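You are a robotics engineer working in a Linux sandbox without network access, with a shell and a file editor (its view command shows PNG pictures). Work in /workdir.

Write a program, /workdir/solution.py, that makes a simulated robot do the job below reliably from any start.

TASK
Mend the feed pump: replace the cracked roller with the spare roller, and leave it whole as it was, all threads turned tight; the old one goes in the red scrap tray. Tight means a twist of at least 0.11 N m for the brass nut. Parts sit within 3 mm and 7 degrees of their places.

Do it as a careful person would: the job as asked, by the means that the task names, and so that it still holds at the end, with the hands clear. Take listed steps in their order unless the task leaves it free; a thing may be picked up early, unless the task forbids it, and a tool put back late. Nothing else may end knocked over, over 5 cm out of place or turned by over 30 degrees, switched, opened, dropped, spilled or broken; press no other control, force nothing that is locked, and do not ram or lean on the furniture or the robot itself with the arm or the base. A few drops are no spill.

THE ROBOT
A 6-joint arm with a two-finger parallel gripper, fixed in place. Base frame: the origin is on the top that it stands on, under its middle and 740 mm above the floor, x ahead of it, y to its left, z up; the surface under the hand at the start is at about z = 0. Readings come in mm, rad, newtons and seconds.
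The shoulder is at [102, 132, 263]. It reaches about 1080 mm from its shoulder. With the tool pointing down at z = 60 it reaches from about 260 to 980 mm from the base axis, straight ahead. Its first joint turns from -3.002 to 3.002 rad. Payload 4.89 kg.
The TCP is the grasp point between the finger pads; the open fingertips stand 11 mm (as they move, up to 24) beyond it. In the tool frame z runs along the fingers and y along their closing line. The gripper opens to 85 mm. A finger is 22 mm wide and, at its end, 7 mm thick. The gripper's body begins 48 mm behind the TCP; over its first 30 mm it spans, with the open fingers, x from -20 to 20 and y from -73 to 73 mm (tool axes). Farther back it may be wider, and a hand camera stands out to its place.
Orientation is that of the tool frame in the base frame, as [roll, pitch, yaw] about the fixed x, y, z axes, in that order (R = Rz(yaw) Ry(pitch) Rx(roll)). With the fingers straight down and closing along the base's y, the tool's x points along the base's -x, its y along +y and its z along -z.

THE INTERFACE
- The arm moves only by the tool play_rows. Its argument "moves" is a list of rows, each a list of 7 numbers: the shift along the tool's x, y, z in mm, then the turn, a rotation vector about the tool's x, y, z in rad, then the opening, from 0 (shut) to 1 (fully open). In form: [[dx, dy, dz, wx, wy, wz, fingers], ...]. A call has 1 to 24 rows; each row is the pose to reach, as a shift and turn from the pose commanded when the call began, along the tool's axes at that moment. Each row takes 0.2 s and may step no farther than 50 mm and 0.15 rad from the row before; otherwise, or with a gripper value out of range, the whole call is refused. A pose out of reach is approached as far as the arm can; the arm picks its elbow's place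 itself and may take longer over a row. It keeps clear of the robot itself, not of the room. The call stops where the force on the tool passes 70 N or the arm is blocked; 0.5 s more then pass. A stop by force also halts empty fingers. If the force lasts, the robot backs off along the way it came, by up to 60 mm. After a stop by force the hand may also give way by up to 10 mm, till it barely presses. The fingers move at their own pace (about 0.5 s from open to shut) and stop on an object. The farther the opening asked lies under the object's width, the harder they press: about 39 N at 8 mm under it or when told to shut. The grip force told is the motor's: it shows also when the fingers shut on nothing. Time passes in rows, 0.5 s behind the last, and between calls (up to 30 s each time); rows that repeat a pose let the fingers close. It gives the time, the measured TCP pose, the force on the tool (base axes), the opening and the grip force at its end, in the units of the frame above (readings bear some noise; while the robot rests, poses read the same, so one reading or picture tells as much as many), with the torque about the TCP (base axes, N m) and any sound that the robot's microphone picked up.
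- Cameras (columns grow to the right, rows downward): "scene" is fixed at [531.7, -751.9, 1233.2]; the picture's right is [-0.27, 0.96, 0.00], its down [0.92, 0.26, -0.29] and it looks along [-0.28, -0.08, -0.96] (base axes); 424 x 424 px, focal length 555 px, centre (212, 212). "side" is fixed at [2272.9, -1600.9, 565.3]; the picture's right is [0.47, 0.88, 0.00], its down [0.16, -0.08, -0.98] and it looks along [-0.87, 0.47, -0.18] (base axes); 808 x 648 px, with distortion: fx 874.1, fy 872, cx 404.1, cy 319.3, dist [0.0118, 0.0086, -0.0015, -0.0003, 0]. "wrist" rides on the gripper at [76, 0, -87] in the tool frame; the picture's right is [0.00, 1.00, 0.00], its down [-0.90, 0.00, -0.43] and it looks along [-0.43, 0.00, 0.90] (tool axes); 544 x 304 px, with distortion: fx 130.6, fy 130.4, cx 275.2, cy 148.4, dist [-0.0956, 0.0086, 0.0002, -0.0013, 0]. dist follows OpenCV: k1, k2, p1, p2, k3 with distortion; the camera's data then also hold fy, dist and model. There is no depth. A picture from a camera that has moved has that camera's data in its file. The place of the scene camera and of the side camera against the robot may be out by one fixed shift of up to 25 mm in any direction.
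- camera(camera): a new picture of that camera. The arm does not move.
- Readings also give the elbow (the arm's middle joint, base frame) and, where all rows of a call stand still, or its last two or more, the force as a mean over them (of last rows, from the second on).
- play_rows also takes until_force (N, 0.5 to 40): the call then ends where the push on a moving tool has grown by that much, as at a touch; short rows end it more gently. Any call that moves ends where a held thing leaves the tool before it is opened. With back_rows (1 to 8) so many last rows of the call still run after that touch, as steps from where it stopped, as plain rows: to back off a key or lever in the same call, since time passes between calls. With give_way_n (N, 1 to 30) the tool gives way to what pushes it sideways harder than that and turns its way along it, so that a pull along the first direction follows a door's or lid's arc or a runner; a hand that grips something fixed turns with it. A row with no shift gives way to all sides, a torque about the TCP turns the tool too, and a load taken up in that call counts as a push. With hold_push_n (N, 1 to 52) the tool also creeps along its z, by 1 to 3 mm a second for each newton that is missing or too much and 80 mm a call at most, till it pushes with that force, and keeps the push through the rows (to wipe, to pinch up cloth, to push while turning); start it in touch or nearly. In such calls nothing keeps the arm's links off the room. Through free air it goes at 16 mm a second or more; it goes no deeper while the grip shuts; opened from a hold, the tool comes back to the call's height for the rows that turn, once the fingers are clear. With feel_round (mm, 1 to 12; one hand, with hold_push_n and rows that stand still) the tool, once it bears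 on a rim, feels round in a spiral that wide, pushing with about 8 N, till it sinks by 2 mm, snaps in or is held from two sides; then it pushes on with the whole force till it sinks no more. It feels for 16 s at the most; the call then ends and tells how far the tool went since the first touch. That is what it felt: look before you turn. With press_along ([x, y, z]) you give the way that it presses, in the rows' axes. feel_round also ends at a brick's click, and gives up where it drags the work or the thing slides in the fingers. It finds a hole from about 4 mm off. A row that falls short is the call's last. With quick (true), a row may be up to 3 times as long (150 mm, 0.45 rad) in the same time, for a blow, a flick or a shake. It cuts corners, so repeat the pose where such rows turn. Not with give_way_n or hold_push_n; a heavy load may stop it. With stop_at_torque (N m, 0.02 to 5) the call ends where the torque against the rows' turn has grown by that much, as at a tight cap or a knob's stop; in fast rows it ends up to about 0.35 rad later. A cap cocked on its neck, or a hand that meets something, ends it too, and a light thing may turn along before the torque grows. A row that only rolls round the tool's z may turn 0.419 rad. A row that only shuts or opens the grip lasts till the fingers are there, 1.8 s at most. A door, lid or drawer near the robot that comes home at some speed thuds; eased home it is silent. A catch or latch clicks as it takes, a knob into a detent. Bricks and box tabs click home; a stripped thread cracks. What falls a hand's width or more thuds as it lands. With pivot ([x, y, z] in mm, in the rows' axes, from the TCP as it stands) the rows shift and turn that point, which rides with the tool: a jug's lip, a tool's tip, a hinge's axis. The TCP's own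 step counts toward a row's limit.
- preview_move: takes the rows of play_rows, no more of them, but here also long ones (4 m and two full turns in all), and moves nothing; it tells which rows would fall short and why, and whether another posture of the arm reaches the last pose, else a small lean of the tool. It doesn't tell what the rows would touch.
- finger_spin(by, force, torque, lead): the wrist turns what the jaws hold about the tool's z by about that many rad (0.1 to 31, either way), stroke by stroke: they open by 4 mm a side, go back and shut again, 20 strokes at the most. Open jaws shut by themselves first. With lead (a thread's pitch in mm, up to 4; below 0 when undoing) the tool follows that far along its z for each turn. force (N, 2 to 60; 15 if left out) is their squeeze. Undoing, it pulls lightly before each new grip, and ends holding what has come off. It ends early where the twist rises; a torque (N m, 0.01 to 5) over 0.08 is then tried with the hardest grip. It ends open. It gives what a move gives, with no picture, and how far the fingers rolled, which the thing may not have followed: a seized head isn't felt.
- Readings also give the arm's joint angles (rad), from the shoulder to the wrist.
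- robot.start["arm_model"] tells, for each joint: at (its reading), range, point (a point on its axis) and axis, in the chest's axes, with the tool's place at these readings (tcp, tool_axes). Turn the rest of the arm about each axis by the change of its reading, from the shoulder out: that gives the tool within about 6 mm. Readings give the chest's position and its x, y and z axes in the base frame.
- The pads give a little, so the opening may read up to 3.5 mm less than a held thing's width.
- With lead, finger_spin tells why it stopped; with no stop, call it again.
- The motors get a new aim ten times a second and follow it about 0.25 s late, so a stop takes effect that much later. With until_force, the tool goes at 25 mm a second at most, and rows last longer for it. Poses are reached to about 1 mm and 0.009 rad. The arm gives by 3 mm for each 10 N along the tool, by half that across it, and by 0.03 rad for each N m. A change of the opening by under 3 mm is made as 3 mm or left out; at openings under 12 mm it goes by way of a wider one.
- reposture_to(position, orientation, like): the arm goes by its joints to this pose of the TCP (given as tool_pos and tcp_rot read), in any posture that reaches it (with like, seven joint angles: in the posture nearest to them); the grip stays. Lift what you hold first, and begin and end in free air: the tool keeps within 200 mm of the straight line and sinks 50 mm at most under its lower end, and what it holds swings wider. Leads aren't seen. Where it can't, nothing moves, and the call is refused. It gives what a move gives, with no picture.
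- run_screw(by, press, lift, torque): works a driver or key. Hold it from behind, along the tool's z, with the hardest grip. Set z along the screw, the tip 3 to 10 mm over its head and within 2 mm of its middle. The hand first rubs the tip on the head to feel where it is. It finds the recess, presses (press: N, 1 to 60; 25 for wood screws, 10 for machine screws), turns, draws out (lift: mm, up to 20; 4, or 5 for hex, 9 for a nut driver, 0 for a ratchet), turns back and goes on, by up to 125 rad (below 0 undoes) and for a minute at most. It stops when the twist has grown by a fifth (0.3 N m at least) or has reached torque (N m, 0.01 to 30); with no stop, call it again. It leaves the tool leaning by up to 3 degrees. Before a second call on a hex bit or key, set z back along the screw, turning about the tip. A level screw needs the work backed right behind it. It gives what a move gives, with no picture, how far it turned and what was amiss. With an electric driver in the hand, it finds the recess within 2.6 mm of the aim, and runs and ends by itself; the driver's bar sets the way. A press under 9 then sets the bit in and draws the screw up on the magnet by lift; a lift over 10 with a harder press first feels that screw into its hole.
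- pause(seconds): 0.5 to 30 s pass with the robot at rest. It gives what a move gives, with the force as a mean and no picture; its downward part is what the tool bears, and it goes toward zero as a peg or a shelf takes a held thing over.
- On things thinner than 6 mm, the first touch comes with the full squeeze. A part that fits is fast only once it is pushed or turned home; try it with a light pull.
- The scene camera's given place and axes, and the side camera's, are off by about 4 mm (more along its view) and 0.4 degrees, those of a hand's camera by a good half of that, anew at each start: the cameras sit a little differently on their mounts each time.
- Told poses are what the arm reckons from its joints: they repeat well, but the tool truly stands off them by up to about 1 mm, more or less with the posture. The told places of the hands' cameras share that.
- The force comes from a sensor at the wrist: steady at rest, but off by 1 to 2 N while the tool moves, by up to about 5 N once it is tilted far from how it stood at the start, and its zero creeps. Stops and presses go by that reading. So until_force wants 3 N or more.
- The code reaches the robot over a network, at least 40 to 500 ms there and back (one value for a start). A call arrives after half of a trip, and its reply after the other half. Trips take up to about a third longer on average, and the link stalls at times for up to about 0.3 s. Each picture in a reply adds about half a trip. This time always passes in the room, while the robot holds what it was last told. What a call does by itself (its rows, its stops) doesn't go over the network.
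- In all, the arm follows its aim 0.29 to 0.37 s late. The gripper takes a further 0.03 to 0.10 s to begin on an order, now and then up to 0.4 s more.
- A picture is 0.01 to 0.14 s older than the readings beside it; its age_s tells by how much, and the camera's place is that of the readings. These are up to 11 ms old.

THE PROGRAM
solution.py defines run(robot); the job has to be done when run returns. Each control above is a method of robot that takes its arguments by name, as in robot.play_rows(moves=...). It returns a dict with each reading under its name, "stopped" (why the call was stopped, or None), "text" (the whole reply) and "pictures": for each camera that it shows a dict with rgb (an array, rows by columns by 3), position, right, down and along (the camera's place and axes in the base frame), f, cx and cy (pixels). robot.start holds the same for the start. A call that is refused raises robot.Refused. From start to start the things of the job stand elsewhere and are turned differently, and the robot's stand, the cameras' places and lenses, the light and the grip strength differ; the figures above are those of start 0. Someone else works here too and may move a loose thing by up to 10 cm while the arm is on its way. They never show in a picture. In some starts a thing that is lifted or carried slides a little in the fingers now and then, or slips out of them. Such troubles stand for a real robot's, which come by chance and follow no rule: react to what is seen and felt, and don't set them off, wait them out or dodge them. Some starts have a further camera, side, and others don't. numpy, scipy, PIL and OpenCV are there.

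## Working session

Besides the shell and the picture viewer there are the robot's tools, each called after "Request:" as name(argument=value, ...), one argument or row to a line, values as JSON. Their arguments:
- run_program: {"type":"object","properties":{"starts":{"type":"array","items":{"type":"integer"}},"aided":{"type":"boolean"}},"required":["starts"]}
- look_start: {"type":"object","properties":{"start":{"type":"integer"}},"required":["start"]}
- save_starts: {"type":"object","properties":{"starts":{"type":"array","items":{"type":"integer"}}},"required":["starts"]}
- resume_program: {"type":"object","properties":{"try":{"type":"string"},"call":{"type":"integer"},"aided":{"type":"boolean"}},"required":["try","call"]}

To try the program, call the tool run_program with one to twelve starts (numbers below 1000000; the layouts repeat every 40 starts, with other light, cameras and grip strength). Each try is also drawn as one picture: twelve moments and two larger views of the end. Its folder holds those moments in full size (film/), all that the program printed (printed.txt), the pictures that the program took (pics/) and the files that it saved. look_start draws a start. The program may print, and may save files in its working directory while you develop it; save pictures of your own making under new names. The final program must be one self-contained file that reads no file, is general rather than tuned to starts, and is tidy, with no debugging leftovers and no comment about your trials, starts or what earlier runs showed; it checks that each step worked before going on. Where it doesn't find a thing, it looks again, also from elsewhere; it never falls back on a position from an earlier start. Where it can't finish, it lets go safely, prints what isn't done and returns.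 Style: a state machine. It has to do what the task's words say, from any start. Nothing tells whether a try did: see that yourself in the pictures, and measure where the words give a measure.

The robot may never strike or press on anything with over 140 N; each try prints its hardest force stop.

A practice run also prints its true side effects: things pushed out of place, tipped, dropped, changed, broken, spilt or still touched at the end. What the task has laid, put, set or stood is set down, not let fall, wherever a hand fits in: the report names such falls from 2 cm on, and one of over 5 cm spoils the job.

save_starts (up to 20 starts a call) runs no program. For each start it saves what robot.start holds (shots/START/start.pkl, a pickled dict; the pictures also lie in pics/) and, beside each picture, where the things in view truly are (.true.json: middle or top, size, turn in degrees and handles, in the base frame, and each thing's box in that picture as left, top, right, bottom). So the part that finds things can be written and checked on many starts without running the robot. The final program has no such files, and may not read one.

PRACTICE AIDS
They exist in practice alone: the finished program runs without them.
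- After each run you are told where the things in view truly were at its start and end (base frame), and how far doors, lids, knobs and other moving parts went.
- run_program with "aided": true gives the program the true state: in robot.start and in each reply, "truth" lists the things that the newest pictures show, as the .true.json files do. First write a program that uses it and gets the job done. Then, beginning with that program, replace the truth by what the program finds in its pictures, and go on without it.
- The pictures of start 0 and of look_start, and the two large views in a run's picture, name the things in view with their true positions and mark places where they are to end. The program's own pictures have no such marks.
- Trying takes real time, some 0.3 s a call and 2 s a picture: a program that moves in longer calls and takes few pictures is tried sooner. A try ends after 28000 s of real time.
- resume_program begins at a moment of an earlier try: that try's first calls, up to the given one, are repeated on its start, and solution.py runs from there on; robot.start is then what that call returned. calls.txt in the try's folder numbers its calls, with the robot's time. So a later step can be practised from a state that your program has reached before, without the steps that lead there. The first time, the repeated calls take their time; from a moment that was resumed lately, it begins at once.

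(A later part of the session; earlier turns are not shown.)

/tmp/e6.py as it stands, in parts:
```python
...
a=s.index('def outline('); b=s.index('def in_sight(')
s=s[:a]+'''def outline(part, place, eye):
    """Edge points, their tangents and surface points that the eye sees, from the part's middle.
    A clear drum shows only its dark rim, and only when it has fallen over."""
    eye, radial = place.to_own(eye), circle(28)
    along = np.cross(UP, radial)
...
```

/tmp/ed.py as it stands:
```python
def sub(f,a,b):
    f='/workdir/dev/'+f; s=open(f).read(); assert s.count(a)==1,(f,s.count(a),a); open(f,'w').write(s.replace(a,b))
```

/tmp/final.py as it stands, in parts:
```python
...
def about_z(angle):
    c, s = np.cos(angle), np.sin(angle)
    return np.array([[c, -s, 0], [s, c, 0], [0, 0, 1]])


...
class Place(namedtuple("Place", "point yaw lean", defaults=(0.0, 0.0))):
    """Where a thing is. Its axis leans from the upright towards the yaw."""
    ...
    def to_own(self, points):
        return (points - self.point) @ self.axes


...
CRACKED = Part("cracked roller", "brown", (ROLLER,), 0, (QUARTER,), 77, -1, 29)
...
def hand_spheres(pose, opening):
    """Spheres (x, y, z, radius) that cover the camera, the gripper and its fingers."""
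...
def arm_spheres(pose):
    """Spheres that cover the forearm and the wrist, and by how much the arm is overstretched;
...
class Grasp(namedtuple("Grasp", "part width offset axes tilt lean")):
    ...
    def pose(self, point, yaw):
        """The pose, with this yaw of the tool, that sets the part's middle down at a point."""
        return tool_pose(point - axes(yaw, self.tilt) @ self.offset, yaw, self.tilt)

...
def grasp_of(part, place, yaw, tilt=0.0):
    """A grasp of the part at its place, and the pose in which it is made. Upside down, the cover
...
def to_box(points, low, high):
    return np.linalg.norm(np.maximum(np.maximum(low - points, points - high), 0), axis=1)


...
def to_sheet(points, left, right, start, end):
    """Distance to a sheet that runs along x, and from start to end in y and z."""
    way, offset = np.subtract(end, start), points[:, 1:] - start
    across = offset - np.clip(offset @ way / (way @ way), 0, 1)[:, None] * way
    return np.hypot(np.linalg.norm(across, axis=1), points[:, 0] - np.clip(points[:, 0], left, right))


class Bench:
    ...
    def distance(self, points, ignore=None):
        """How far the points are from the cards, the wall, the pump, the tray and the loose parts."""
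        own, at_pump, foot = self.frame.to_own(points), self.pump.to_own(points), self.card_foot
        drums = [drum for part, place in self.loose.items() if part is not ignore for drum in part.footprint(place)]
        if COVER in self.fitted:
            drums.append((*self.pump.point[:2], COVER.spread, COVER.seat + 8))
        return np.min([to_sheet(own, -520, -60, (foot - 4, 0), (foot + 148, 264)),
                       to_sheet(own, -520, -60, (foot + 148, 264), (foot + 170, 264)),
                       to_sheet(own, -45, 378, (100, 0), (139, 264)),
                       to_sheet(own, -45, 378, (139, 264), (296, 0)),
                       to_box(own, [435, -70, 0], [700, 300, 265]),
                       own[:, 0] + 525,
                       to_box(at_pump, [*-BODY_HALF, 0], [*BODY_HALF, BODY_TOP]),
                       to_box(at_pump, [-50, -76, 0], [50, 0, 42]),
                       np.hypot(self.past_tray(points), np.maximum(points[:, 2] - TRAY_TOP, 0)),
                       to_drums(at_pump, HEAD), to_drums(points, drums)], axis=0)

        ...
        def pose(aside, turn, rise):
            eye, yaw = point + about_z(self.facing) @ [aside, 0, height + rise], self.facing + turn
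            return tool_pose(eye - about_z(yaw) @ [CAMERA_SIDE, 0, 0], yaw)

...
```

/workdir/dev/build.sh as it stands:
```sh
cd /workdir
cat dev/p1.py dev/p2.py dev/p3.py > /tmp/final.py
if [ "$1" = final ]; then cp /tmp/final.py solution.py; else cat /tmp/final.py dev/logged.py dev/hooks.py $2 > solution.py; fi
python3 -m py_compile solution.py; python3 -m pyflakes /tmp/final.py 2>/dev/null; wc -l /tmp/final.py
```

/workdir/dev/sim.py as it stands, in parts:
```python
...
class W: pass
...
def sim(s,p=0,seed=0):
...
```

```bash
cd /workdir; cat dev/p3.py
```

```text
# ---------------------------------------------------------------------------- the job

class State(Enum):
    SURVEY = "find the pump, the tray and the spare roller"
    CALIBRATE = "measure the wrist camera's mount"
    REMOVE_COVER = "take the cover off"
    REMOVE_NUT = "unscrew the brass nut"
    REMOVE_RETAINER = "lift the retainer off"
    SCRAP_ROLLER = "put the cracked roller in the scrap tray"
    FIT_ROLLER = "fit the spare roller"
    FIT_RETAINER = "put the retainer back"
    FIT_NUT = "screw the brass nut on tight"
    FIT_COVER = "press the cover home"
    WITHDRAW = "take the hand clear"
    RECOVER = "free the hand and look round again"
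    GIVE_UP = "let go safely"
    DONE = "nothing"


STEPS = [state for state in State if state not in (State.RECOVER, State.GIVE_UP)]
HIGH = 340.0
VANTAGES = ((0, 16, HIGH), (-190, -30, 220), (190, -10, 220), (0, -110, 220))
NUDGES = ((0, 0), (1.8, 0), (-1.8, 0), (0, 1.8), (0, -1.8))
FINE, ROUGH = 10.0, 28.0  # how far a part's height may be out, before and after a mishap
TIGHTENING_TORQUE = 0.18  # some of it is lost in the fingers; 0.11 N m has to reach the nut


def above_head(pose):
    return at_height(pose, max(pose[2] + 32, STUD_TOP + 42))


class Job:
    """Each state has a method of its name, which may be begun again after a Trouble."""

    TRIES = 5

    def __init__(self, robot):
        self.robot, self.arm = robot, Arm(robot)
        self.mount, self.mat_tint, self.bench = NO_CORRECTION, None, None
        self.grasp = None  # what the hand holds
        self.in_doubt = None  # the loose part that was being handled
        self.pin = 0  # the one that bore the cracked roller
        self.nut_top = UP  # the nut's ends look alike, but it only threads one way up

    def run(self):
        state, step, troubles = STEPS[0], 0, 0
        while state is not State.DONE:
            try:
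                getattr(self, state.name.lower())()
            except (Trouble, self.robot.Refused) as trouble:
                print(f"Could not {state.value}: {trouble}")
                troubles += 1
                if state is State.GIVE_UP:
                    break
                state = State.RECOVER if troubles < self.TRIES else State.GIVE_UP
                continue
            if state is State.GIVE_UP:
                break
            if state is not State.RECOVER:
                step, troubles = step + 1, 0
            state = STEPS[step]
        left = [state.value for state in STEPS[step:-1]]
        print("Not done: " + "; ".join(left) if left else "The pump is mended.")

    # ------------------------------------------------------------------------ states

    def survey(self):
        self.arm.grip(COVER.opening)
        self.bench = Bench(self.find_pump())
        self.look_round()
        self.search(SPARE)

    def calibrate(self):
        """The cover's knob, seen from all sides, tells how the camera sits on the hand."""
        knob, sightings = self.sight(COVER), []
        from_above = [(turn, CAMERA_SIDE) for turn in (-QUARTER, 0, QUARTER)]
        for turn, back in from_above + [(turn, 0) for turn in (1.1, 0, -1.2, -2.4)]:
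            yaw = self.bench.facing + turn
            self.travel(tool_pose(knob.point + about_z(yaw) @ [-back, 0, 52], yaw))
            view = self.look()
            seen = match(view, COVER, knob, 8)
            if seen.sure:
                sightings.append((view.picture, view.project(seen.place.point), seen.place.point))
        if len(sightings) < 5:
            raise Trouble("the knob is not seen from all sides")
        mount, misfit = solve_mount(sightings, COVER.seat)
        if misfit > 0.8:
            raise Trouble("the views of the knob do not agree")
        self.mount = mount

    def remove_cover(self):
        if COVER in self.bench.fitted:
            self.take(COVER, self.sight(COVER))
            self.lift_out()
            self.park()

    def remove_nut(self):
        if NUT in self.bench.fitted:
            self.take(NUT, self.sight(NUT))
            self.unscrew()
            self.lift_out()
            self.park()

    def remove_retainer(self):
        if RETAINER in self.bench.fitted:
            self.take(RETAINER, self.sight(RETAINER))
            self.lift_out()
            self.park()

    def scrap_roller(self):
        bench = self.bench
        if CRACKED in bench.fitted:
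            view = self.look_down(level(bench.pump.point, CRACKED.seat))
            rings = bench.pump.to_base(PINS[:, None] + 6.5 * circle(12) + (CRACKED.seat + ROLLER.high) * UP)
            self.pin = view.colour_at(CRACKED.colour, rings).mean(1).argmax()
            self.sight(self.rotor())
            self.take(CRACKED, self.seat(CRACKED))
            self.lift_out()
        elif bench.past_tray(self.locate(CRACKED).point) > 0:
            self.fetch(CRACKED)
        if self.grasp:
            bench.tray = spot_tray(self.look_down(bench.tray, 70), bench.tray, 200)
            self.set_down(bench.plan_scrapping(self.grasp))
        if bench.past_tray(self.locate(CRACKED).point) > 0:
            raise Trouble("the cracked roller is not in the tray")

    def fit_roller(self):
        if SPARE not in self.bench.fitted:
            self.sight(self.rotor())
            self.fetch(SPARE, slant=0.35)
            self.insert(force=20, slack=7)
            self.leave_fitted()
        self.check_fitted(SPARE)

    def fit_retainer(self):
        if RETAINER not in self.bench.fitted:
            self.sight(self.rotor())
            self.fetch(RETAINER)
            self.check_grasp()
            self.insert(force=20, slack=4.2)
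            self.leave_fitted()
        self.check_fitted(RETAINER)

    def fit_nut(self):
        arm, begun = self.arm, NUT in self.bench.fitted
        if begun:
            on_stud = self.sight(NUT)
            self.take(NUT, on_stud._replace(point=on_stud.point + THREAD / 2 * UP))
        else:
            self.sight(RETAINER)
            self.fetch(NUT)
            self.insert(force=6, slack=THREAD + 3)
        top = arm.position[2]
        self.start_thread()
        self.screw_down()
        jammed = not begun and top - arm.position[2] < THREAD / 2
        self.leave_fitted()
        if jammed:
            self.remove_nut()
            raise Trouble("the nut jammed above its seat")
        self.check_fitted(NUT)

    def fit_cover(self):
        arm = self.arm
        if COVER in self.bench.fitted:
            self.take(COVER, self.sight(COVER))
        else:
            self.sight(NUT)
            self.fetch(COVER)
            arm.heard = ""
            self.insert(force=8, slack=7)
        for force in (30, 50, 50):
            if "snap" not in arm.heard:
                arm.press(force)
        if "snap" not in arm.heard:
            raise Trouble("the cover does not snap home")
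        self.leave_fitted()
        self.check_fitted(COVER)

    def withdraw(self):
        self.travel(self.bench.viewpoint(self.bench.pump.point, 280, self.arm.opening, None))

    def recover(self):
        self.free_hand()
        if not self.bench:
            return
        bench, part = self.bench, self.in_doubt
        bench.pump = fit_pump(self.look_round(), bench.pump) or self.find_pump()
        if part and part not in bench.loose and self.in_seat(part):
            bench.fitted.add(part)
        elif part:
            bench.fitted.discard(part)
            if bench.floor(self.locate(part).point) >= BODY_TOP:
                self.pick_up(part)
                self.park(ROUGH)

    def give_up(self):
        try:
            self.free_hand()
        except Trouble:
            self.arm.lower(at_height(self.arm.pose, TIP + 2), 5)
            self.arm.grip(COVER.opening)
        self.arm.move(raised(self.arm.pose, 50))

    # ------------------------------------------------------------------------ looking

    def picture(self, camera):
        return self.robot.camera(camera=camera)["pictures"][camera]

    def look(self):
        return View(self.picture("wrist"), self.mount, self.mat_tint)

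    def look_down(self, point, height=45.0):
        self.travel(self.bench.viewpoint(point, height, self.arm.width, self.grasp))
        return self.look()

    def look_from_high(self, point):
        """Swing round the shoulder, above everything on the bench, till the camera is over a point."""
        arm = self.arm
        arm.move(at_height(arm.pose, max(HIGH, arm.pose[2])))
        start, goal = bearing(arm.pose), bearing(point)
        radius = min(apart(point, SHOULDER) + 60, 820)
        for angle in np.linspace(start, goal, 2 + int(abs(goal - start) / 0.8))[1:]:
            arm.move(tool_pose(level(SHOULDER, HIGH) + about_z(angle) @ [radius, 0, 0], angle + np.pi))
        return self.look()

    def find_pump(self):
        def spots():
            scene = self.picture("scene")
            for tint in (MAT_TINT, None):
                yield from spot_pump(View(scene, mat_tint=tint))[:2]
            for angle in (-1.4, -0.9, -0.4, 0.1, 0.6):
                yield from spot_pump(self.look_from_high(SHOULDER + about_z(angle) @ [760, 0, 0]))[:1]

        for spot in spots():
            view = self.look_from_high(spot)
            for point in spot_pump(view)[:2]:
                pump = apart(point, spot) < 150 and fit_pump(view, Place(point, bearing(point) + QUARTER))
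                if pump:
                    self.mat_tint = view.mat_tint
                    return pump
        raise Trouble("the pump is not to be seen")

    def look_round(self):
        """A view of the whole mat, which shows where the tray and the nearest card stand."""
        bench = self.bench
        view = self.look_down(bench.frame.to_base(VANTAGES[0]), 0)
        bench.tray = spot_tray(view, bench.frame.to_base([200, -60, 0]), 260)
        bench.measure_card(view)
        return view

    def search(self, part):
        """Look closely at each likely spot, as seen from one side after the other."""
        bench, tried = self.bench, []
        bench.loose.pop(part, None)
        for vantage in VANTAGES:
            view = self.look_down(bench.frame.to_base(vantage), 0)
            spots = bench.likely_spots(view, part, hand_spheres(self.arm.pose, self.arm.width))
            for spot in [spot for spot in spots if all(apart(spot, other) > 6 for other in tried)][:4]:
                tried.append(spot)
                with contextlib.suppress(NoRoom):
                    if self.measure(part, spot, 80, 12):
                        return bench.loose[part]
        raise Trouble(f"the {part.name} is not to be seen")

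    def measure(self, part, point, height, reach):
        """Look down on a point from a height; tells whether the part is there, and notes its place."""
        floor = self.bench.floor(point)
        seen = match_loose(self.look_down(level(point, floor + part.rest()), height), part, point, floor, reach)
        if seen.sure:
            self.bench.loose[part] = seen.place.end_towards(self.nut_top) if part is NUT else seen.place
        return seen.sure

    def locate(self, part):
        """Measure a loose part where it was last seen; search for it if it is not there."""
        loose = self.bench.loose
        return loose[part] if part in loose and self.measure(part, loose[part].point, 45, 8) else self.search(part)

    def seat(self, part):
        pump = self.bench.pump
        if part in (CRACKED, SPARE):
            return Place(pump.to_base(PINS[self.pin] + part.seat * UP), pump.yaw + self.pin * THIRD)
        return Place(level(pump.point, part.seat), pump.yaw)

    def rotor(self):
        return rollers_on([pin for pin in range(3) if pin != self.pin or SPARE in self.bench.fitted])

    def sight(self, part):
        """Look straight down on a part on the pump's axis, and take the pump's place from it."""
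        guess = self.seat(part)
        seen = match(self.look_down(guess.point), part, guess, 12, 0.2 if part.symmetry else 0)
        if not seen.sure:
            raise Trouble(f"the {part.name} is not to be seen in the pump")
        self.bench.pump = Place(level(seen.place.point), seen.place.yaw)
        return seen.place

    def in_seat(self, part):
        view = self.look_down(level(self.bench.pump.point, part.seat), 40 + part.rest() / 2)
        return match(view, part, self.seat(part), 6).sure

    def check_fitted(self, part):
        if not self.in_seat(part):
            raise Trouble(f"the {part.name} is not to be seen in its seat")
        self.in_doubt = None

    def check_grasp(self):
        """See how far the held part has turned in the fingers."""
        part, pose = self.grasp.part, self.over_seat()
        self.travel(raised(pose, 10))
        expected = self.grasp.place(np.append(self.arm.position, self.arm.pose[3:]))
        seen = match(self.look(), part, expected, 5, 0.2, PLUMB)
        self.grasp = self.grasp._replace(axes=self.grasp.axes @ about_z(seen.place.yaw - expected.yaw))

    # ------------------------------------------------------------------------ handling

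    def travel(self, goal):
        for corner in self.bench.route(self.arm.pose, goal, self.arm.width, self.grasp):
            self.arm.move(corner)

    def holds(self, grasp):
        return not self.arm.opening and -13 < self.arm.width - grasp.width < 6

    def take(self, part, place, plan=None, slack=0.0):
        """Grip a part, after a last look from just above it; the fingers may end short by slack."""
        arm = self.arm
        grasp, pose = plan or grasp_of(part, place, place.yaw + QUARTER)
        arm.grip(part.opening)
        self.travel(above_head(pose) if part in self.bench.fitted else drawn_back(pose, 32 + slack))
        if not slack:
            seen = match(self.look(), part, place, 6)
            if not seen.sure or apart(seen.place.point, place.point) > 5:
                raise Trouble(f"the {part.name} is no longer where it was seen")
        arm.align(drawn_back(pose, 18 + slack))
        if arm.lower(pose, 6, 3) and arm.pose[2] > pose[2] + slack:
            raise Trouble(f"the fingers met something on their way to the {part.name}")
        arm.grip(0)
        if not self.holds(grasp):
            raise Trouble(f"the fingers did not close on the {part.name}")
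        self.grasp = grasp

    def pick_up(self, part):
        """Lift a loose part from where it was just measured; tells whether it stood well there."""
        bench, place = self.bench, self.bench.loose[part]
        awkward = place.lean or bench.floor(place.point) >= BODY_TOP
        self.take(part, place, bench.plan_grasp(part, place), FINE if place.lean else ROUGH if awkward else 0)
        del bench.loose[part]
        self.arm.move(raised(self.arm.pose, 20), 10)
        return not awkward

    def fetch(self, part, slant=0.0):
        """Pick up a loose part. If it has fallen over, lies on the pump or takes more than this
        slant of the hand, it is first stood where it is easier to get at."""
        self.in_doubt = part
        self.locate(part)
        for _ in range(6):
            if self.pick_up(part) and 0 <= self.grasp.tilt <= slant or part is CRACKED:
                return
            self.park(ROUGH)
        raise Trouble(f"the {part.name} cannot be taken from above")

    def unscrew(self):
        arm = self.arm
        for _ in range(12):
            arm.roll_to(-WRIST_ROLL, PITCH)
            if not arm.tug():
                return
            arm.grip(NUT.opening)
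            arm.roll_to(WRIST_ROLL)
            arm.grip(0)
        raise Trouble("the nut does not come off")

    def start_thread(self):
        """Turn the nut under a light push till it is fast. Upside down, it slides along the stud."""
        arm, grasp = self.arm, self.grasp
        self.bench.fitted.discard(NUT)
        for _ in range(4):
            if grasp.place(arm.pose).point[2] < NUT.seat + THREAD / 3:
                self.grasp = grasp._replace(axes=grasp.axes @ about_y(np.pi), lean=np.pi)
                raise Trouble("the nut is upside down")
            arm.follow([raised(arm.pose, -1.5)] * 3)
            arm.roll_to(-WRIST_ROLL)
            arm.roll_to(WRIST_ROLL, PITCH, stop_at_torque=0.12)
            if arm.tug():
                self.bench.fitted.add(NUT)
                return
            arm.roll_to(-WRIST_ROLL, PITCH / 2)
            arm.lower(raised(arm.pose, -THREAD), 4)
        raise Trouble("the nut does not take the thread")

    def screw_down(self):
        """Run the nut most of the way down in long strokes, then tighten it."""
        arm = self.arm
        for _ in range(5):
            arm.grip(NUT.opening)
            arm.roll_to(-WRIST_ROLL)
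            arm.grip(0)
            if arm.roll_to(WRIST_ROLL, PITCH, stop_at_torque=0.12):
                break
        if not any(arm.tighten(TIGHTENING_TORQUE) for _ in range(10)):
            raise Trouble("the nut does not come tight")

    def lift_out(self):
        arm, part = self.arm, self.grasp.part
        seated = arm.pose
        stopped = arm.follow(line(seated, raised(seated, 30), 2 if part is COVER else 4))
        if not stopped and arm.push < -8:
            arm.move(seated, 2)
            raise Trouble(f"the {part.name} sticks")
        self.bench.fitted.remove(part)
        self.in_doubt = part
        if stopped:
            raise Trouble(f"the {part.name} was lost ({stopped})")
        arm.move(at_height(seated, max(arm.pose[2], self.over_seat()[2] + 10)), 12)
        arm.move(raised(self.over_seat(), 10))

    def over_seat(self):
        """The pose in which the held part hangs over its seat, clear of its pin or the stud."""
        part, seat = self.grasp.part, self.seat(self.grasp.part)
        yaw = seat.yaw + QUARTER
        if part.symmetry:
            yaw += wrap(seat.yaw - self.grasp.place(self.grasp.pose(seat.point, yaw)).yaw, part.symmetry)
        top = PIN_TOP if part in (CRACKED, SPARE) else STUD_TOP
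        return self.grasp.pose(level(seat.point, top + 8 + part.rest()), yaw)

    def insert(self, force, slack):
        """Lower the held part till it bears within slack of its seat; if it catches, try beside."""
        arm, part, over = self.arm, self.grasp.part, self.over_seat()
        seated = over[2] + part.seat - self.grasp.place(over).point[2]
        self.travel(raised(over, 10))
        for x, y in NUDGES:
            arm.align(over + np.append(about_z(over[3]) @ [x, y, 0], [0, 0]))
            arm.lower(at_height(arm.pose, seated - 4 - 0.6 * force), force)
            height = arm.position[2] - seated
            if -3 < height < slack:
                return
            arm.move(at_height(arm.pose, over[2] + 8), 8)
            if height < 0:
                break
        raise Trouble(f"the {part.name} does not go into its seat")

    def leave_fitted(self):
        arm, part, self.grasp = self.arm, self.grasp.part, None
        self.bench.fitted.add(part)
        arm.grip(part.opening)
        arm.move(above_head(arm.pose), 12)

    def set_down(self, pose, doubt=FINE):
        """Lower the held part till it bears, and let go. A retainer that comes down on its edge
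        is first drawn over towards its underside."""
        arm, grasp = self.arm, self.grasp
        self.travel(raised(pose, doubt + 10))
        arm.move(raised(pose, doubt), 10)
        touched = arm.lower(raised(pose, -doubt), 4, 1.5)
        if touched and grasp.part is RETAINER and grasp.lean_held > grasp.lean + 1:
            arm.drag(36, 10)
        self.bench.loose[grasp.part], self.grasp = grasp.place(arm.pose), None
        if grasp.part is NUT:
            self.nut_top = self.bench.loose[NUT].axes[:, 2]
        arm.grip(grasp.part.opening)
        arm.retreat(doubt + 22)
        if not touched:
            raise Trouble(f"the {grasp.part.name} was not felt to touch down")

    def park(self, doubt=FINE):
        part = self.grasp.part
        self.set_down(self.bench.plan_parking(self.grasp, self.arm.pose), doubt)
        self.locate(part)

    def free_hand(self):
        """Leave what is fast in the pump, set down what is loose, and rise."""
        arm, grasp = self.arm, self.grasp
        arm.adopt_reading()
        if grasp and self.holds(grasp) and grasp.part not in self.bench.fitted:
            if apart(arm.pose, self.bench.pump.point) < HEAD_RADIUS:
                arm.move(at_height(arm.pose, max(arm.pose[2], self.over_seat()[2] + 10)), 6)
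            self.set_down(self.bench.plan_parking(grasp, arm.pose), ROUGH)
        else:
            self.grasp = None
            if not arm.opening:
                arm.grip(max(arm.width + 10, SPARE.opening))
            if self.bench and apart(arm.pose, self.bench.pump.point) < HEAD_RADIUS:
                arm.move(above_head(arm.pose), 12)
            elif arm.pose[2] < 110:
                arm.retreat(32)


def run(robot):
    Job(robot).run()
```

```bash
cd /workdir; mkdir -p dev/bak2; cp dev/p1.py dev/p2.py dev/p3.py dev/bak2/; cat /tmp/ed.py; cat /tmp/gap.py; sed -n 1,200p dev/sim.py; nproc
```

```text
def sub(f,a,b):
    f='/workdir/dev/'+f; s=open(f).read(); assert s.count(a)==1,(f,s.count(a),a); open(f,'w').write(s.replace(a,b))
import sys,json,glob,re,numpy as np
exec(open('/tmp/final.py').read())
def poses(r):
    for x in open(f'/workdir/runs/{r}/trace.txt'):
        m=re.match(r'(\d+) \S+.* p(\[.*?\]) F(\[.*?\]).* J(\S+) T(\S+)',x)
        if m:
            p=np.array(eval(m.group(2))); yield int(m.group(1)),p,float(m.group(4)),float(m.group(5))
for r in sys.argv[1:]:
    s=int(r.split('start')[1]); T={x['name']:x for x in json.load(open(f'/workdir/shots/{s%40}/pics/000_scene.true.json'))['things']}
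    F=Place(level(T['pump cover']['centre']),np.radians(T['pump cover']['yaw'])); out=[]
    for n,p,J,t in poses(r):
        if t>.06: continue
        a,_=arm_spheres(np.array([*p,heading(p)+np.pi-J,t*(t>.03)]))
        if a is None: continue
        own=F.to_own(a[:,:3]); d=np.minimum(to_sheet(own,-45,378,(100,0),(139,264)),to_sheet(own,-45,378,(139,264),(296,0)))-41
        out.append((round(d.min()),n,int(d.argmin()),F.to_own(p).round().astype(int).tolist()))
    print(r,F.point.round()[:2],sorted(out)[:6])
"""offline: the Job with a kinematic arm and perfect sight.  sim.py first last [moved-probability] [seed]"""
import sys,time,json,io,contextlib,traceback
exec(open('/tmp/final.py').read())
np.set_printoptions(suppress=True,linewidth=200,precision=2)
FOOT={4:20,10:41,1:43,29:53,38:54}
import os
LYING=os.environ.get('LYING')
class W: pass
def things(s): return {x['name']:x for x in json.load(open(f'/workdir/shots/{s}/pics/000_scene.true.json'))['things']}
def caller(n=2): return sys._getframe(n).f_code.co_name
class FakeRobot:
    class Refused(Exception): pass
class Arm(Arm):
    def __init__(s,robot):
        s.opening=85.; s._w=85.; s.unloaded=0; s.heard=''; s.aim_at(tool_pose(np.array([598.,-29,353]),0.)); s.held=None
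    position=property(lambda s:s.pose[:3].copy()); width=property(lambda s:s._w); push=0
    roll=property(lambda s:heading(s.pose)+np.pi-s.pose[3])
    def adopt_reading(s): pass
    def follow(s,poses,**o):
        W.rows+=len(poses)+3
        for p in poses:
            s.aim_at(p); J=W.job; B=J.bench
            if s.held:
                q=s.held.place(p).point; d=apart(q,W.at[s.held.part].point); W.at[s.held.part]=s.held.place(p)
                if q[2]-s.held.part.rest()>60: W.high[s.held.part.name[:3]]=round(W.high.get(s.held.part.name[:3],0)+d)
            if not B: continue
            a,over=arm_spheres(p); f=sys._getframe(1); names=[]
            while f and f.f_code.co_name!='run': names.append(f.f_code.co_name); f=f.f_back
            tag=('/'.join(n for n in names[::-1] if n not in('move','travel'))[-50:],B.frame.to_own(p[:3]).round().astype(int).tolist(),round(float(wrap(p[3]-B.facing)),1),round(float(p[4]),2))
            if a is None or over>8: W.far=tag; continue
            keep=B.loose; B.loose={}
            g=(B.distance(a[:,:3])-41).min()
            if g<W.arm[0]: W.arm=(round(g),tag)
            h=hand_spheres(p,s._w)
            B.loose={k:v for k,v in W.at.items() if apart(v.point,W.F.point)>40 and apart(v.point,p)>(40 if k is not COVER else 90)}
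            if apart(p,W.F.point)>45:
                g=(B.distance(h[:,:3])-h[:,3]).min()
                if g<W.hand[0]: W.hand=(round(g),tag)
            B.loose=keep
    def align(s,goal): s.follow(line(s.pose,raised(goal,8),30)+[goal])
    def lower(s,goal,force,step=2.):
        who=caller()
        goal=raised(goal,{'set_down':sys._getframe(1).f_locals.get('doubt'),'insert':4+0.6*force+8*(force==6 and who=='insert' and W.job.grasp.place(goal).lean==0 and W.at[NUT].lean==0 and (axes(*goal[3:])@W.job.grasp.axes)[2,2]>0 and not W.flip)}.get(who,0))
        s.follow(line(s.pose,goal,8)); return who!='take'
    def drag(s,by,f): s.dragged=True
    def press(s,f): s.heard+='snap'
    def tug(s): return caller()!='unscrew'
    def grip(s,o):
        s.opening=o; s._w=o; s.held=None; W.rows+=5
        if not o:
            part=sys._getframe(1).f_locals.get('part',NUT); s._w=getattr(sys._getframe(1).f_locals.get('grasp'),'width',22)
            s.held=sys._getframe(1).f_locals.get('grasp') or W.job.grasp; s.dragged=False
        elif caller()=='set_down':
            g=sys._getframe(1).f_locals['grasp']; part=g.part; ax=(axes(*s.pose[3:])@g.axes)[:,2]; lean=np.arccos(np.clip(ax[2],-1,1)); q=W.at[part]
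            if part is NUT: lean=0 if lean<1.04 else np.pi if lean>np.pi-1.04 else QUARTER; W.flip=False
            elif part in (SPARE,CRACKED): lean=QUARTER*(min(lean,np.pi-lean)>0.66)
            elif part is COVER: lean=0 if lean<0.8 else QUARTER if lean<1.95 else np.pi
            else: lean=0 if lean<1.1 or s.dragged else np.pi
            W.at[part]=Place(level(q.point,W.job.bench.floor(q.point)+part.rest(lean)),np.arctan2(ax[1],ax[0]) if lean==QUARTER else q.yaw,lean)
            W.parks.append((part.name[:3],*W.F.to_own(W.at[part].point)[:2].round().astype(int).tolist(),*(['L'] if lean else [])))
        return s._w
    def roll_to(s,roll,pitch=0,**o): s.follow(line(s.pose,s.pose-[0,0,0,roll-s.roll,0],10)); return True
    def tighten(s,t): s.held=None; s.aim_at(raised(s.pose,-6)); return True
class FakeView:
    def __init__(s): s.picture=None
    def project(s,p): return p
    def colour_at(s,c,p): return np.eye(3)[W.pin][:,None]
Job.look=lambda s,c=None:FakeView()
def find_pump(s): s.look_from_high(W.F.point); return W.F
Job.find_pump=find_pump
def match(view,part,guess,reach,swing=0,ways=None):
    if part.name=='rotor': return Sighting(part,guess,.5,1)
    t=W.at[part]
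    if t.lean<0.01: t=t._replace(lean=0.0)
    if not part.symmetry and not t.lean: t=t._replace(yaw=guess.yaw)
    elif part.symmetry: t=t._replace(yaw=guess.yaw+wrap(t.yaw-guess.yaw,part.symmetry))
    return Sighting(part,t,.5,1) if apart(t.point,guess.point)<reach+2 else Sighting(part,guess,0,0)
def match_loose(view,part,point,floor,reach): return match(view,part,Place(point),reach)
solve_mount=lambda s,h:(NO_CORRECTION,0)
spot_tray=lambda *a:W.F.to_base([270,-5,0]); fit_pump=lambda *a:W.F
def measure_card(s,v): s.card_foot=W.foot
Bench.measure_card=measure_card
Bench.likely_spots=lambda s,v,part,h:[W.at[part].point]
_fetch=Job.fetch
def fetch(s,part,**k):
    if part not in W.moved and W.rng.random()<W.p:
        for _ in range(200):
            if LYING:
                q=W.F.to_base([W.rng.normal(-50,130) if part is not COVER else W.rng.normal(-230,80),W.rng.normal(-40,90) if part is not COVER else W.rng.normal(-10,50),0]); lean=W.rng.choice(part.leans) if W.rng.random()<.7 else 0.
            else: q=W.at[part].point+about_z(W.rng.uniform(0,7))@[W.rng.uniform(50,100),0,0]; lean=0.
            pl=Place(level(q,part.rest(lean)),W.rng.uniform(0,6.28),lean); ok=True
            for fx,fy,r,top in part.footprint(pl):
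                f=np.array([fx,fy,0]); x,y,_=W.F.to_own(f); r+=3 if LYING else 12
                ok&=bool(-320<y<(W.foot if x<-60 else 95)-r+(15 if LYING and part is COVER else 0) and (abs(x)>65+r or not -76-r<y<60+r) and apart(f,W.F.to_base([270,-5,0]))>60+r and all(apart(f,v.point)>r+k.spread for k,v in W.at.items() if k is not part))
            if ok:
                x,y,_=W.F.to_own(q); W.at[part]=pl; W.parks.append(('MOVED',part.name[:3],int(x),int(y),*([round(lean,1),round(wrap(pl.yaw-W.F.yaw),1)] if lean else []))); break
    if part is NUT and part not in W.moved and os.environ.get('FLIP'): W.flip=True
    W.moved.add(part); _fetch(s,part,**k)
Job.fetch=fetch
_pg=Bench.plan_grasp
def pg(s,part,place):
    r=_pg(s,part,place)
    if r[1][4] or abs(wrap(r[1][3]-s.facing))>0.6: W.parks.append((f'G{part.name[:3]}',round(wrap(r[1][3]-s.facing),1),round(r[1][4],2)))
    return r
Bench.plan_grasp=pg
_best=Bench.best
def best(s,o,room):
    try: return _best(s,o,room)
    except Trouble:
        W.fail.append(caller()+'<'+caller(3)+'<'+caller(4)); W.dbg.append(dict(sys._getframe(1).f_locals)); raise
Bench.best=best
def sim(s,p=0,seed=0):
    T=things(s); c=level(T['pump cover']['centre']); yaw=np.radians(T['pump cover']['yaw'])
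    W.F=Place(c,yaw); W.foot=FOOT.get(s,62); W.rng=np.random.default_rng(s+100*seed); W.p=p; W.moved=set(); W.pin=s%3
    W.at={k:Place(level(c,k.seat),yaw) for k in (COVER,NUT,RETAINER)}
    W.at[CRACKED]=Place(W.F.to_base(PINS[W.pin]+77*UP),yaw); W.at[SPARE]=Place(np.array(T['spare roller']['centre'],float))
    W.arm=W.hand=(99,); W.far=None; W.parks=[]; W.fail=[]; W.dbg=[]; W.rows=0; W.high={}; W.flip=False
    W.job=Job(FakeRobot()); out=io.StringIO(); t0=time.time()
    with contextlib.redirect_stdout(out): W.job.run()
    W.t=time.time()-t0; W.out=out.getvalue().strip().split('\n')
    return W.out[-1].startswith('The pump')
if __name__=='__main__':
    a=sys.argv; p=float(a[2]) if len(a)>2 else 0; verbose=len(a)>4
    for seed in eval(a[3]) if len(a)>3 else [0]:
      for s in eval(a[1]):
        ok=sim(s,p,seed)
        bad=not ok or len(W.out)>1 or W.arm[0]<6 or W.hand[0]<2 or W.far
        if bad or verbose:
            print(f'{s}/{seed}','ok' if ok else 'FAIL',W.fail[:2] or '',f'{W.t:.0f}s',' '.join(','.join(map(str,x)) for x in W.parks[max([0]+[i for i,x in enumerate(W.parks) if x[0]=='MOVED' and not verbose]):][:(99 if verbose else 7)]),'ARM',*(W.arm if W.arm[0]<6 else W.arm[:1]),'HAND',*(W.hand if W.hand[0]<3 else W.hand[:1]),('FAR',W.far) if W.far else '',W.out[0][:70] if len(W.out)>1 and not W.fail else '',flush=True)
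2
```

```bash
cd /workdir; sh dev/build.sh final; cp /tmp/final.py /tmp/final_before.py
python3 - <<'E'
exec(open('/tmp/ed.py').read())
sub('p2.py','to_sheet(own, -45, 378, (100, 0), (139, 264)),','to_sheet(own, -45, 378, (98, 0), (130, 264)),')
sub('p2.py','to_sheet(own, -45, 378, (139, 264), (296, 0)),','to_sheet(own, -45, 378, (130, 264), (296, 0)),')
E
sh dev/build.sh final
(OMP_NUM_THREADS=1 timeout 500 python3 dev/sim.py 'range(0,20)' 0 '[0]' v > /tmp/s1.txt &  OMP_NUM_THREADS=1 timeout 500 python3 dev/sim.py 'range(20,40)' 0 '[0]' v > /tmp/s2.txt; wait); cat /tmp/s1.txt /tmp/s2.txt | cut -c1-220
```

```text
1389 /tmp/final.py
1389 /tmp/final.py
0/0 ok  3s cov,-300,-40 bra,-80,-120 ret,40,-120 cra,260,-19 ARM 8 HAND 13  
1/0 ok  4s cov,-320,-40 bra,-140,-40 ret,160,-60 cra,260,-19 ARM 25 HAND 11  
2/0 ok  3s cov,-320,-40 bra,-140,-40 ret,-100,-120 cra,260,-19 ARM 22 HAND 13  
3/0 ok  3s cov,-320,-40 bra,-140,-40 ret,160,-60 cra,260,-19 ARM 25 HAND 10  
4/0 ok  3s cov,-300,-60 bra,-140,-60 ret,160,-60 cra,260,-19 ARM 25 HAND 13  
5/0 ok  3s cov,-300,-40 bra,-140,-40 ret,-160,-120 cra,260,-19 ARM 17 HAND 13  
6/0 ok  3s cov,-320,-40 bra,-140,-40 ret,160,-60 cra,260,-19 ARM 24 HAND 12  
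7/0 ok  3s cov,-300,-40 bra,-140,-40 ret,-40,-140 cra,260,-19 ARM 17 HAND 13  
8/0 ok  3s cov,-300,-40 bra,-140,-40 ret,-100,-120 cra,260,-19 Gspa,0.0,0.2 ARM 15 HAND 9  
9/0 ok  3s cov,-300,-40 bra,-160,-40 ret,-160,-140 cra,260,-19 ARM 8 HAND 12  
10/0 ok  4s cov,-320,-40 bra,-100,-100 ret,140,-80 cra,260,-19 ARM 22 HAND 13  
11/0 ok  3s cov,-300,-40 bra,-140,-40 ret,-160,-120 cra,260,-19 ARM 17 HAND 13  
12/0 ok  3s cov,-320,-140 bra,-140,-40 ret,160,-60 cra,260,-19 ARM 25 HAND 13  
13/0 ok  4s cov,-300,-40 bra,-140,-40 ret,-160,-120 cra,260,-19 ARM 17 HAND 13  
14/0 ok  4s cov,-300,-40 bra,-140,-40 ret,-100,-120 cra,260,-19 Gspa,0.0,0.2 ARM 17 HAND 13  
15/0 ok  3s cov,220,-180 bra,100,-100 ret,-160,-40 cra,260,-19 ARM 21 HAND 13  
16/0 ok  3s cov,-320,-40 bra,-100,-100 ret,160,-60 cra,260,-19 ARM 25 HAND 13  
17/0 ok  5s cov,-300,-40 bra,-140,-40 ret,-100,-120 cra,260,-19 Gspa,0.8,0.35 ARM 15 HAND 12  
18/0 ok  3s cov,-300,-40 bra,-140,-40 ret,-160,-140 cra,260,-19 ARM 17 HAND 13  
19/0 ok  3s cov,-300,-40 bra,-140,-40 ret,-100,-120 cra,260,-19 Gspa,0.0,0.2 ARM 21 HAND 12  
20/0 ok  4s cov,-300,-40 bra,-140,-40 ret,-100,-120 cra,260,-19 Gspa,0.0,0.35 ARM 8 HAND 13  
21/0 ok  3s cov,-300,-40 bra,-140,-40 ret,-160,-140 cra,260,-19 ARM 8 HAND 13  
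22/0 ok  3s cov,-300,-40 bra,-140,-40 ret,-100,-120 cra,260,-19 Gspa,0.0,0.2 ARM 17 HAND 13  
23/0 ok  3s cov,-320,-40 bra,-140,-60 ret,160,-60 cra,260,-19 ARM 22 HAND 13  
24/0 ok  3s cov,-300,-40 bra,-140,-40 ret,-120,-120 cra,260,-19 ARM 17 HAND 13  
25/0 ok  3s cov,-300,-40 bra,-160,-40 ret,-80,-140 cra,260,-19 Gspa,1.3,0.0 ARM 17 HAND 10  
26/0 ok  3s cov,-300,-40 bra,-100,-100 ret,-180,-140 cra,260,-19 ARM 17 HAND 10  
27/0 ok  3s cov,-300,-40 bra,-140,-80 ret,-80,-140 cra,260,-19 Gspa,-0.8,0.2 ARM 17 HAND 9  
28/0 ok  3s cov,220,-180 bra,80,-120 ret,0,-160 cra,260,-19 Gspa,0.0,0.2 ARM 12 HAND 13  
29/0 ok  4s cov,-300,-40 bra,-100,-100 ret,160,-60 cra,260,-19 ARM 24 HAND 13  
30/0 ok  4s cov,-300,-40 bra,-140,-40 ret,-120,-120 cra,260,-19 Gspa,0.3,-0.35 spa,-40,-140 ARM 15 HAND 13  
31/0 ok  3s cov,-300,-40 bra,-140,-40 ret,140,-80 cra,260,-19 ARM 22 HAND 13  
32/0 ok  4s cov,-320,-40 bra,-140,-60 ret,160,-60 cra,260,-19 ARM 24 HAND 13  
33/0 ok  9s cov,-300,-40 bra,-140,-40 ret,-100,-120 cra,260,-19 Gspa,0.0,0.5 spa,-180,-100 ARM 17 HAND 10  
34/0 ok  3s cov,-300,-40 bra,-140,-40 ret,-40,-140 cra,260,-19 ARM 17 HAND 13  
35/0 ok  3s cov,-300,-40 bra,-140,-40 ret,-100,-120 cra,260,-19 Gspa,-0.5,0.2 ARM 15 HAND 9  
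36/0 ok  3s cov,-300,-40 bra,-140,-40 ret,-100,-120 cra,260,-19 Gspa,0.0,0.35 ARM 17 HAND 11  
37/0 ok  3s cov,-320,-40 bra,-100,-100 ret,160,-60 cra,260,-19 ARM 25 HAND 13  
38/0 ok  3s cov,220,-180 bra,80,-120 ret,-160,-60 cra,260,-19 Gspa,0.0,0.2 ARM 16 HAND 13  
39/0 ok  3s cov,-300,-40 bra,-140,-40 ret,-40,-140 cra,260,-19 ARM 17 HAND 13  
```

```bash
cd /workdir; cat > /tmp/q.py <<'E'
import sys
sys.argv=['x']
src=open('/workdir/dev/sim.py').read().split("if __name__")[0]
for f in ('/tmp/final_before.py','/tmp/final.py'):
    g={}
    exec(src.replace('/tmp/final.py',f),g)
    for s in (0,9,20,21,28,5):
        g['sim'](s); print(f[5:],s,g['W'].arm)
E
python3 /tmp/q.py
```

```text
final_before.py 0 (11, ('scrap_roller/set_down/lower', [260, -20, 37], 0.0, 0.05))
final_before.py 9 (11, ('scrap_roller/set_down/lower', [260, -20, 37], 0.0, 0.05))
final_before.py 20 (11, ('scrap_roller/set_down/lower', [260, -20, 37], 0.0, 0.05))
final_before.py 21 (11, ('scrap_roller/set_down/lower', [260, -20, 37], 0.0, 0.05))
final_before.py 28 (11, ('fit_roller/insert/lower', [22, 13, 99], 2.1, 0.2))
final_before.py 5 (17, ('scrap_roller/set_down/lower', [260, -20, 37], 0.0, 0.05))
final.py 0 (8, ('scrap_roller/set_down/lower', [260, -21, 37], 0.0, 0.1))
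final.py 9 (8, ('scrap_roller/set_down/lower', [260, -21, 37], 0.0, 0.1))
final.py 20 (8, ('scrap_roller/set_down/lower', [260, -21, 37], 0.0, 0.1))
final.py 21 (8, ('scrap_roller/set_down/lower', [260, -21, 37], 0.0, 0.1))
final.py 28 (12, ('fit_roller/insert/lower', [22, 13, 99], 2.1, 0.2))
final.py 5 (17, ('scrap_roller/set_down/lower', [260, -21, 37], 0.0, 0.1))
```

```bash
cd /workdir; cat > /tmp/q.py <<'E'
import sys
sys.argv=['x']
src=open('/workdir/dev/sim.py').read().split("if __name__")[0]
exec(src)
for s in (0,9,5,28):
    sim(s); B=W.job.bench; B.loose={}
    g,_=grasp_of(CRACKED,Place(np.array([0,0,77.])),0)
    for dx,dy in ((-10,-14),(-25,-20),(-25,-14)):
      spot=B.tray+about_z(B.frame.yaw)@[dx,dy,14]
      for turn in (0,):
        out=[]
        for tilt in (0,.05,.1,.15,.2):
            p=g._replace(tilt=tilt).pose(spot,B.facing+turn); a,o=arm_spheres(p)
            if a is None: out.append(None); continue
            own=B.frame.to_own(a[:,:3])
            c=to_sheet(own,-45,378,(98,0),(130,264))-41; c2=to_sheet(own,-45,378,(130,264),(296,0))-41; b=to_box(own,[435,-70,0],[700,300,265])-41; d=B.distance(a[:,:3])-41
            h=hand_spheres(p,29)
            out.append((tilt,round(c.min()),int(c.argmin()),round(c2.min()),int(c2.argmin()),round(b.min()),round(d.min()),round((B.distance(h[:,:3])-h[:,3]).min())))
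        print(s,B.frame.point.round(),round(B.frame.yaw,2),dx,dy,out)
E
python3 /tmp/q.py; ls runs | grep -E "start(0|9|20|21|40|49|100|101|1009)$"
```

```text
0 [ 215. -760.    0.] 0.0 -10 -14 [(0, -2, 22, -2, 22, 134, -2, 12), (0.05, 8, 11, 8, 11, 134, 8, 12), (0.1, 8, 10, 8, 10, 134, 8, 12), (0.15, 1, 10, 1, 10, 134, 1, 12), (0.2, -18, 9, -18, 9, 134, -18, 12)]
0 [ 215. -760.    0.] 0.0 -25 -20 [(0, 3, 22, 3, 22, 149, 3, -3), (0.05, 10, 11, 10, 11, 149, 10, -3), (0.1, 9, 10, 9, 10, 149, 9, -3), (0.15, 3, 10, 3, 10, 149, 3, -3), (0.2, -18, 9, -18, 9, 149, -18, -3)]
0 [ 215. -760.    0.] 0.0 -25 -14 [(0, -3, 22, -3, 22, 149, -3, -3), (0.05, 11, 11, 11, 11, 149, 11, -3), (0.1, 12, 11, 12, 11, 149, 12, -3), (0.15, 7, 10, 7, 10, 149, 7, -3), (0.2, -8, 9, -8, 9, 149, -8, -3)]
9 [ 215. -760.    0.] 0.0 -10 -14 [(0, -2, 22, -2, 22, 134, -2, 12), (0.05, 8, 11, 8, 11, 134, 8, 12), (0.1, 8, 10, 8, 10, 134, 8, 12), (0.15, 1, 10, 1, 10, 134, 1, 12), (0.2, -18, 9, -18, 9, 134, -18, 12)]
9 [ 215. -760.    0.] 0.0 -25 -20 [(0, 3, 22, 3, 22, 149, 3, -3), (0.05, 10, 11, 10, 11, 149, 10, -3), (0.1, 9, 10, 9, 10, 149, 9, -3), (0.15, 3, 10, 3, 10, 149, 3, -3), (0.2, -18, 9, -18, 9, 149, -18, -3)]
9 [ 215. -760.    0.] 0.0 -25 -14 [(0, -3, 22, -3, 22, 149, -3, -3), (0.05, 11, 11, 11, 11, 149, 11, -3), (0.1, 12, 11, 12, 11, 149, 12, -3), (0.15, 7, 10, 7, 10, 149, 7, -3), (0.2, -8, 9, -8, 9, 149, -8, -3)]
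5 [ 165. -760.    0.] 0.0 -10 -14 [(0, -4, 22, -4, 22, 134, -4, 12), (0.05, 10, 22, 10, 22, 134, 10, 12), (0.1, 17, 11, 17, 11, 134, 17, 12), (0.15, 17, 10, 17, 10, 134, 17, 12), (0.2, 13, 10, 13, 10, 134, 13, 12)]
5 [ 165. -760.    0.] 0.0 -25 -20 [(0, 1, 22, 1, 22, 149, 1, -3), (0.05, 15, 22, 15, 22, 149, 15, -3), (0.1, 18, 11, 18, 11, 149, 18, -3), (0.15, 18, 10, 18, 10, 149, 18, -3), (0.2, 14, 10, 14, 10, 149, 14, -3)]
5 [ 165. -760.    0.] 0.0 -25 -14 [(0, -5, 22, -5, 22, 149, -5, -3), (0.05, 10, 22, 10, 22, 149, 10, -3), (0.1, 18, 11, 18, 11, 149, 18, -3), (0.15, 20, 11, 20, 11, 149, 20, -3), (0.2, 16, 10, 16, 10, 149, 16, -3)]
28 [ 371. -633.    0.] 0.79 -10 -14 [(0, -9, 16, -9, 16, 100, -9, 12), (0.05, 5, 14, 5, 14, 101, 5, 12), (0.1, 16, 14, 16, 14, 102, 16, 12), (0.15, 28, 14, 28, 14, 103, 28, 12), (0.2, 37, 13, 37, 13, 104, 37, 12)]
28 [ 371. -633.    0.] 0.79 -25 -20 [(0, -6, 16, -6, 16, 113, -6, -3), (0.05, 7, 14, 7, 14, 114, 7, -3), (0.1, 19, 14, 19, 14, 115, 19, -3), (0.15, 30, 13, 30, 13, 116, 30, -3), (0.2, 38, 13, 38, 13, 116, 38, -3)]
28 [ 371. -633.    0.] 0.79 -25 -14 [(0, -11, 16, -11, 16, 113, -11, -3), (0.05, 3, 16, 3, 16, 114, 3, -3), (0.1, 15, 14, 15, 14, 115, 15, -3), (0.15, 26, 14, 26, 14, 116, 26, -3), (0.2, 35, 13, 35, 13, 116, 35, -3)]
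010_start40
010_start49
013_start20
014_start9
015_start100
015_start101
017_start0
017_start101
017_start9
018_start20
018_start21
020_start21
021_start0
021_start9
022_start0
022_start9
025_start20
```

```bash
cd /workdir; cat /tmp/card.py | head -20; python3 /tmp/card.py 017_start0 017_start9 018_start20 018_start21 020_start21 021_start0 021_start9 022_start0 022_start9 025_start20; python3 /tmp/gap.py 017_start0 017_start9 018_start20 018_start21 | cut -c1-200
cat > /tmp/q.py <<'E'
import sys
sys.argv=['x']
src=open('/workdir/dev/sim.py').read().split("if __name__")[0]
exec(src)
for s in (0,5,28):
    sim(s); B=W.job.bench; B.loose={}
    g,_=grasp_of(CRACKED,Place(np.array([0,0,77.])),0)
    for dx,dy in ((-10,-14),(0,-14)):
      spot=B.tray+about_z(B.frame.yaw)@[dx,dy,14]
      for turn in (-0.8,-0.4,0,0.4,0.8):
        out=[]
        for tilt in (0,.05,.1,.15,.2,.25):
            p=g._replace(tilt=tilt).pose(spot,B.facing+turn); a,o=arm_spheres(p)
            if a is None: out.append(None); continue
            d=B.distance(a[:,:3])-41
            h=hand_spheres(p,29)
            out.append((round(d.min()),round((B.distance(h[:,:3])-h[:,3]).min())))
        print(s,dx,dy,turn,out)
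E
python3 /tmp/q.py
```

```text
import sys,json,glob,re,numpy as np
exec(open('/tmp/final.py').read())
for r in sys.argv[1:]:
    s=int(r.split('start')[1]); T={x['name']:x for x in json.load(open(f'/workdir/shots/{s%40}/pics/000_scene.true.json'))['things']}
    F=Place(level(T['pump cover']['centre']),np.radians(T['pump cover']['yaw'])); last={}; L=open(f'/workdir/runs/{r}/trace.txt').read().split('\n')
    for l in open(f'/workdir/runs/{r}/shots.jsonl'):
        d=json.loads(l)
        for t in d['truth']:
            if ('leaflet' in t['name'] or t['name']=='feed pump') and 'centre' in t:
                c=np.array(t['centre']); n0,c0=last.get(t['name'],(0,c)); last[t['name']]=(d['n'],c)
                if np.linalg.norm(c-c0)>1.2:
                    print(r,t['name'],n0,d['n'],F.to_own(c0).round(),((c-c0)@F.axes).round())
                    for x in L:
                        m=re.match(r'(\d+) \S+.* p(\[.*?\]) F(\[.*?\]).* J(\S+) T(\S+)',x)
                        if m and n0<int(m.group(1))<d['n'] and d['n']-n0<26: print('   ',m.group(1),F.to_own(np.array(eval(m.group(2)))).round().astype(int).tolist(),'J',m.group(4),'T',m.group(5),end='')
                    print()
017_start0 [ 215. -760.] [(93, 35, 22, [1, 0, 154]), (93, 36, 22, [0, 0, 154]), (96, 34, 33, [1, 0, 172]), (97, 19, 33, [75, 1, 186]), (97, 21, 33, [0, 1, 186]), (97, 23, 33, [-1, 1, 186])]
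017_start9 [ 215. -760.] [(92, 34, 22, [-1, 0, 154]), (92, 35, 22, [0, 0, 154]), (96, 33, 33, [-1, 0, 172]), (97, 31, 33, [-1, 0, 186]), (97, 36, 33, [-1, 0, 184]), (100, 18, 33, [75, -2, 186])]
018_start20 [ 215. -760.] [(48, 164, 22, [0, -23, 100]), (48, 165, 22, [0, -23, 100]), (50, 10, 22, [174, -32, 95]), (52, 181, 10, [215, -62, 94]), (52, 183, 10, [215, -62, 94]), (52, 187, 10, [215, -
018_start21 [ 215. -760.] [(12, 160, 11, [257, -22, 38]), (12, 161, 11, [257, -22, 38]), (20, 159, 11, [258, -22, 48]), (27, 156, 10, [270, -43, 70]), (27, 158, 11, [258, -22, 57]), (37, 162, 11, [258
0 -10 -14 -0.8 [(-2, 2), (7, 2), (9, 2), (10, 2), (10, 1), (8, 1)]
0 -10 -14 -0.4 [(-2, 7), (8, 7), (10, 6), (7, 6), (3, 6), (-20, 5)]
0 -10 -14 0 [(-2, 12), (8, 12), (8, 12), (1, 12), (-18, 12), None]
0 -10 -14 0.4 [(-2, 7), (8, 7), (6, 6), (-5, 6), (-17, 6), None]
0 -10 -14 0.8 [(-2, 2), (7, 2), (6, 2), (-4, 2), (-16, 1), None]
0 0 -14 -0.8 [(-2, 2), (7, 2), (8, 2), (9, 2), (7, 1), (5, 1)]
0 0 -14 -0.4 [(-2, 7), (7, 7), (8, 6), (4, 6), (-4, 6), (-20, 5)]
0 0 -14 0 [(-2, 14), (6, 13), (5, 13), (-5, 13), (-18, 12), None]
0 0 -14 0.4 [(-2, 7), (6, 7), (2, 6), (-16, 6), None, None]
0 0 -14 0.8 [(-2, 2), (5, 2), (2, 2), (-17, 2), None, None]
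5 -10 -14 -0.8 [(-4, 2), (5, 2), (14, 2), (16, 2), (17, 1), (18, 1)]
5 -10 -14 -0.4 [(-4, 7), (9, 7), (16, 6), (18, 6), (17, 6), (14, 5)]
5 -10 -14 0 [(-4, 12), (10, 12), (17, 12), (17, 12), (13, 12), (-2, 11)]
5 -10 -14 0.4 [(-4, 7), (10, 7), (16, 6), (15, 6), (9, 6), (-16, 5)]
5 -10 -14 0.8 [(-4, 2), (7, 2), (14, 2), (14, 2), (9, 1), (-6, 1)]
5 0 -14 -0.8 [(-4, 2), (5, 2), (14, 2), (15, 2), (16, 1), (17, 1)]
5 0 -14 -0.4 [(-4, 7), (9, 7), (15, 6), (17, 6), (15, 6), (12, 5)]
5 0 -14 0 [(-4, 14), (11, 13), (15, 13), (15, 13), (10, 12), (-16, 11)]
5 0 -14 0.4 [(-4, 7), (10, 7), (14, 6), (13, 6), (5, 6), (-16, 5)]
5 0 -14 0.8 [(-4, 2), (7, 2), (13, 2), (13, 2), (5, 1), (-17, 1)]
28 -10 -14 -0.8 [(-9, 2), (0, 2), (8, 2), (15, 2), (22, 1), (28, 1)]
28 -10 -14 -0.4 [(-9, 7), (4, 7), (14, 6), (24, 6), (33, 6), (40, 5)]
28 -10 -14 0 [(-9, 12), (5, 12), (16, 12), (28, 12), (37, 12), (46, 11)]
28 -10 -14 0.4 [(-9, 7), (5, 7), (15, 6), (26, 6), (34, 6), (43, 5)]
28 -10 -14 0.8 [(-9, 2), (2, 2), (10, 2), (19, 2), (26, 1), (32, 1)]
28 0 -14 -0.8 [(-7, 2), (1, 2), (9, 2), (16, 2), (22, 1), (29, 1)]
28 0 -14 -0.4 [(-7, 7), (5, 7), (15, 6), (25, 6), (33, 6), (41, 5)]
28 0 -14 0 [(-7, 14), (6, 13), (17, 13), (29, 13), (38, 12), (47, 11)]
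28 0 -14 0.4 [(-7, 7), (5, 7), (16, 6), (27, 6), (35, 6), (44, 5)]
28 0 -14 0.8 [(-7, 2), (2, 2), (11, 2), (20, 2), (27, 1), (33, 1)]
```

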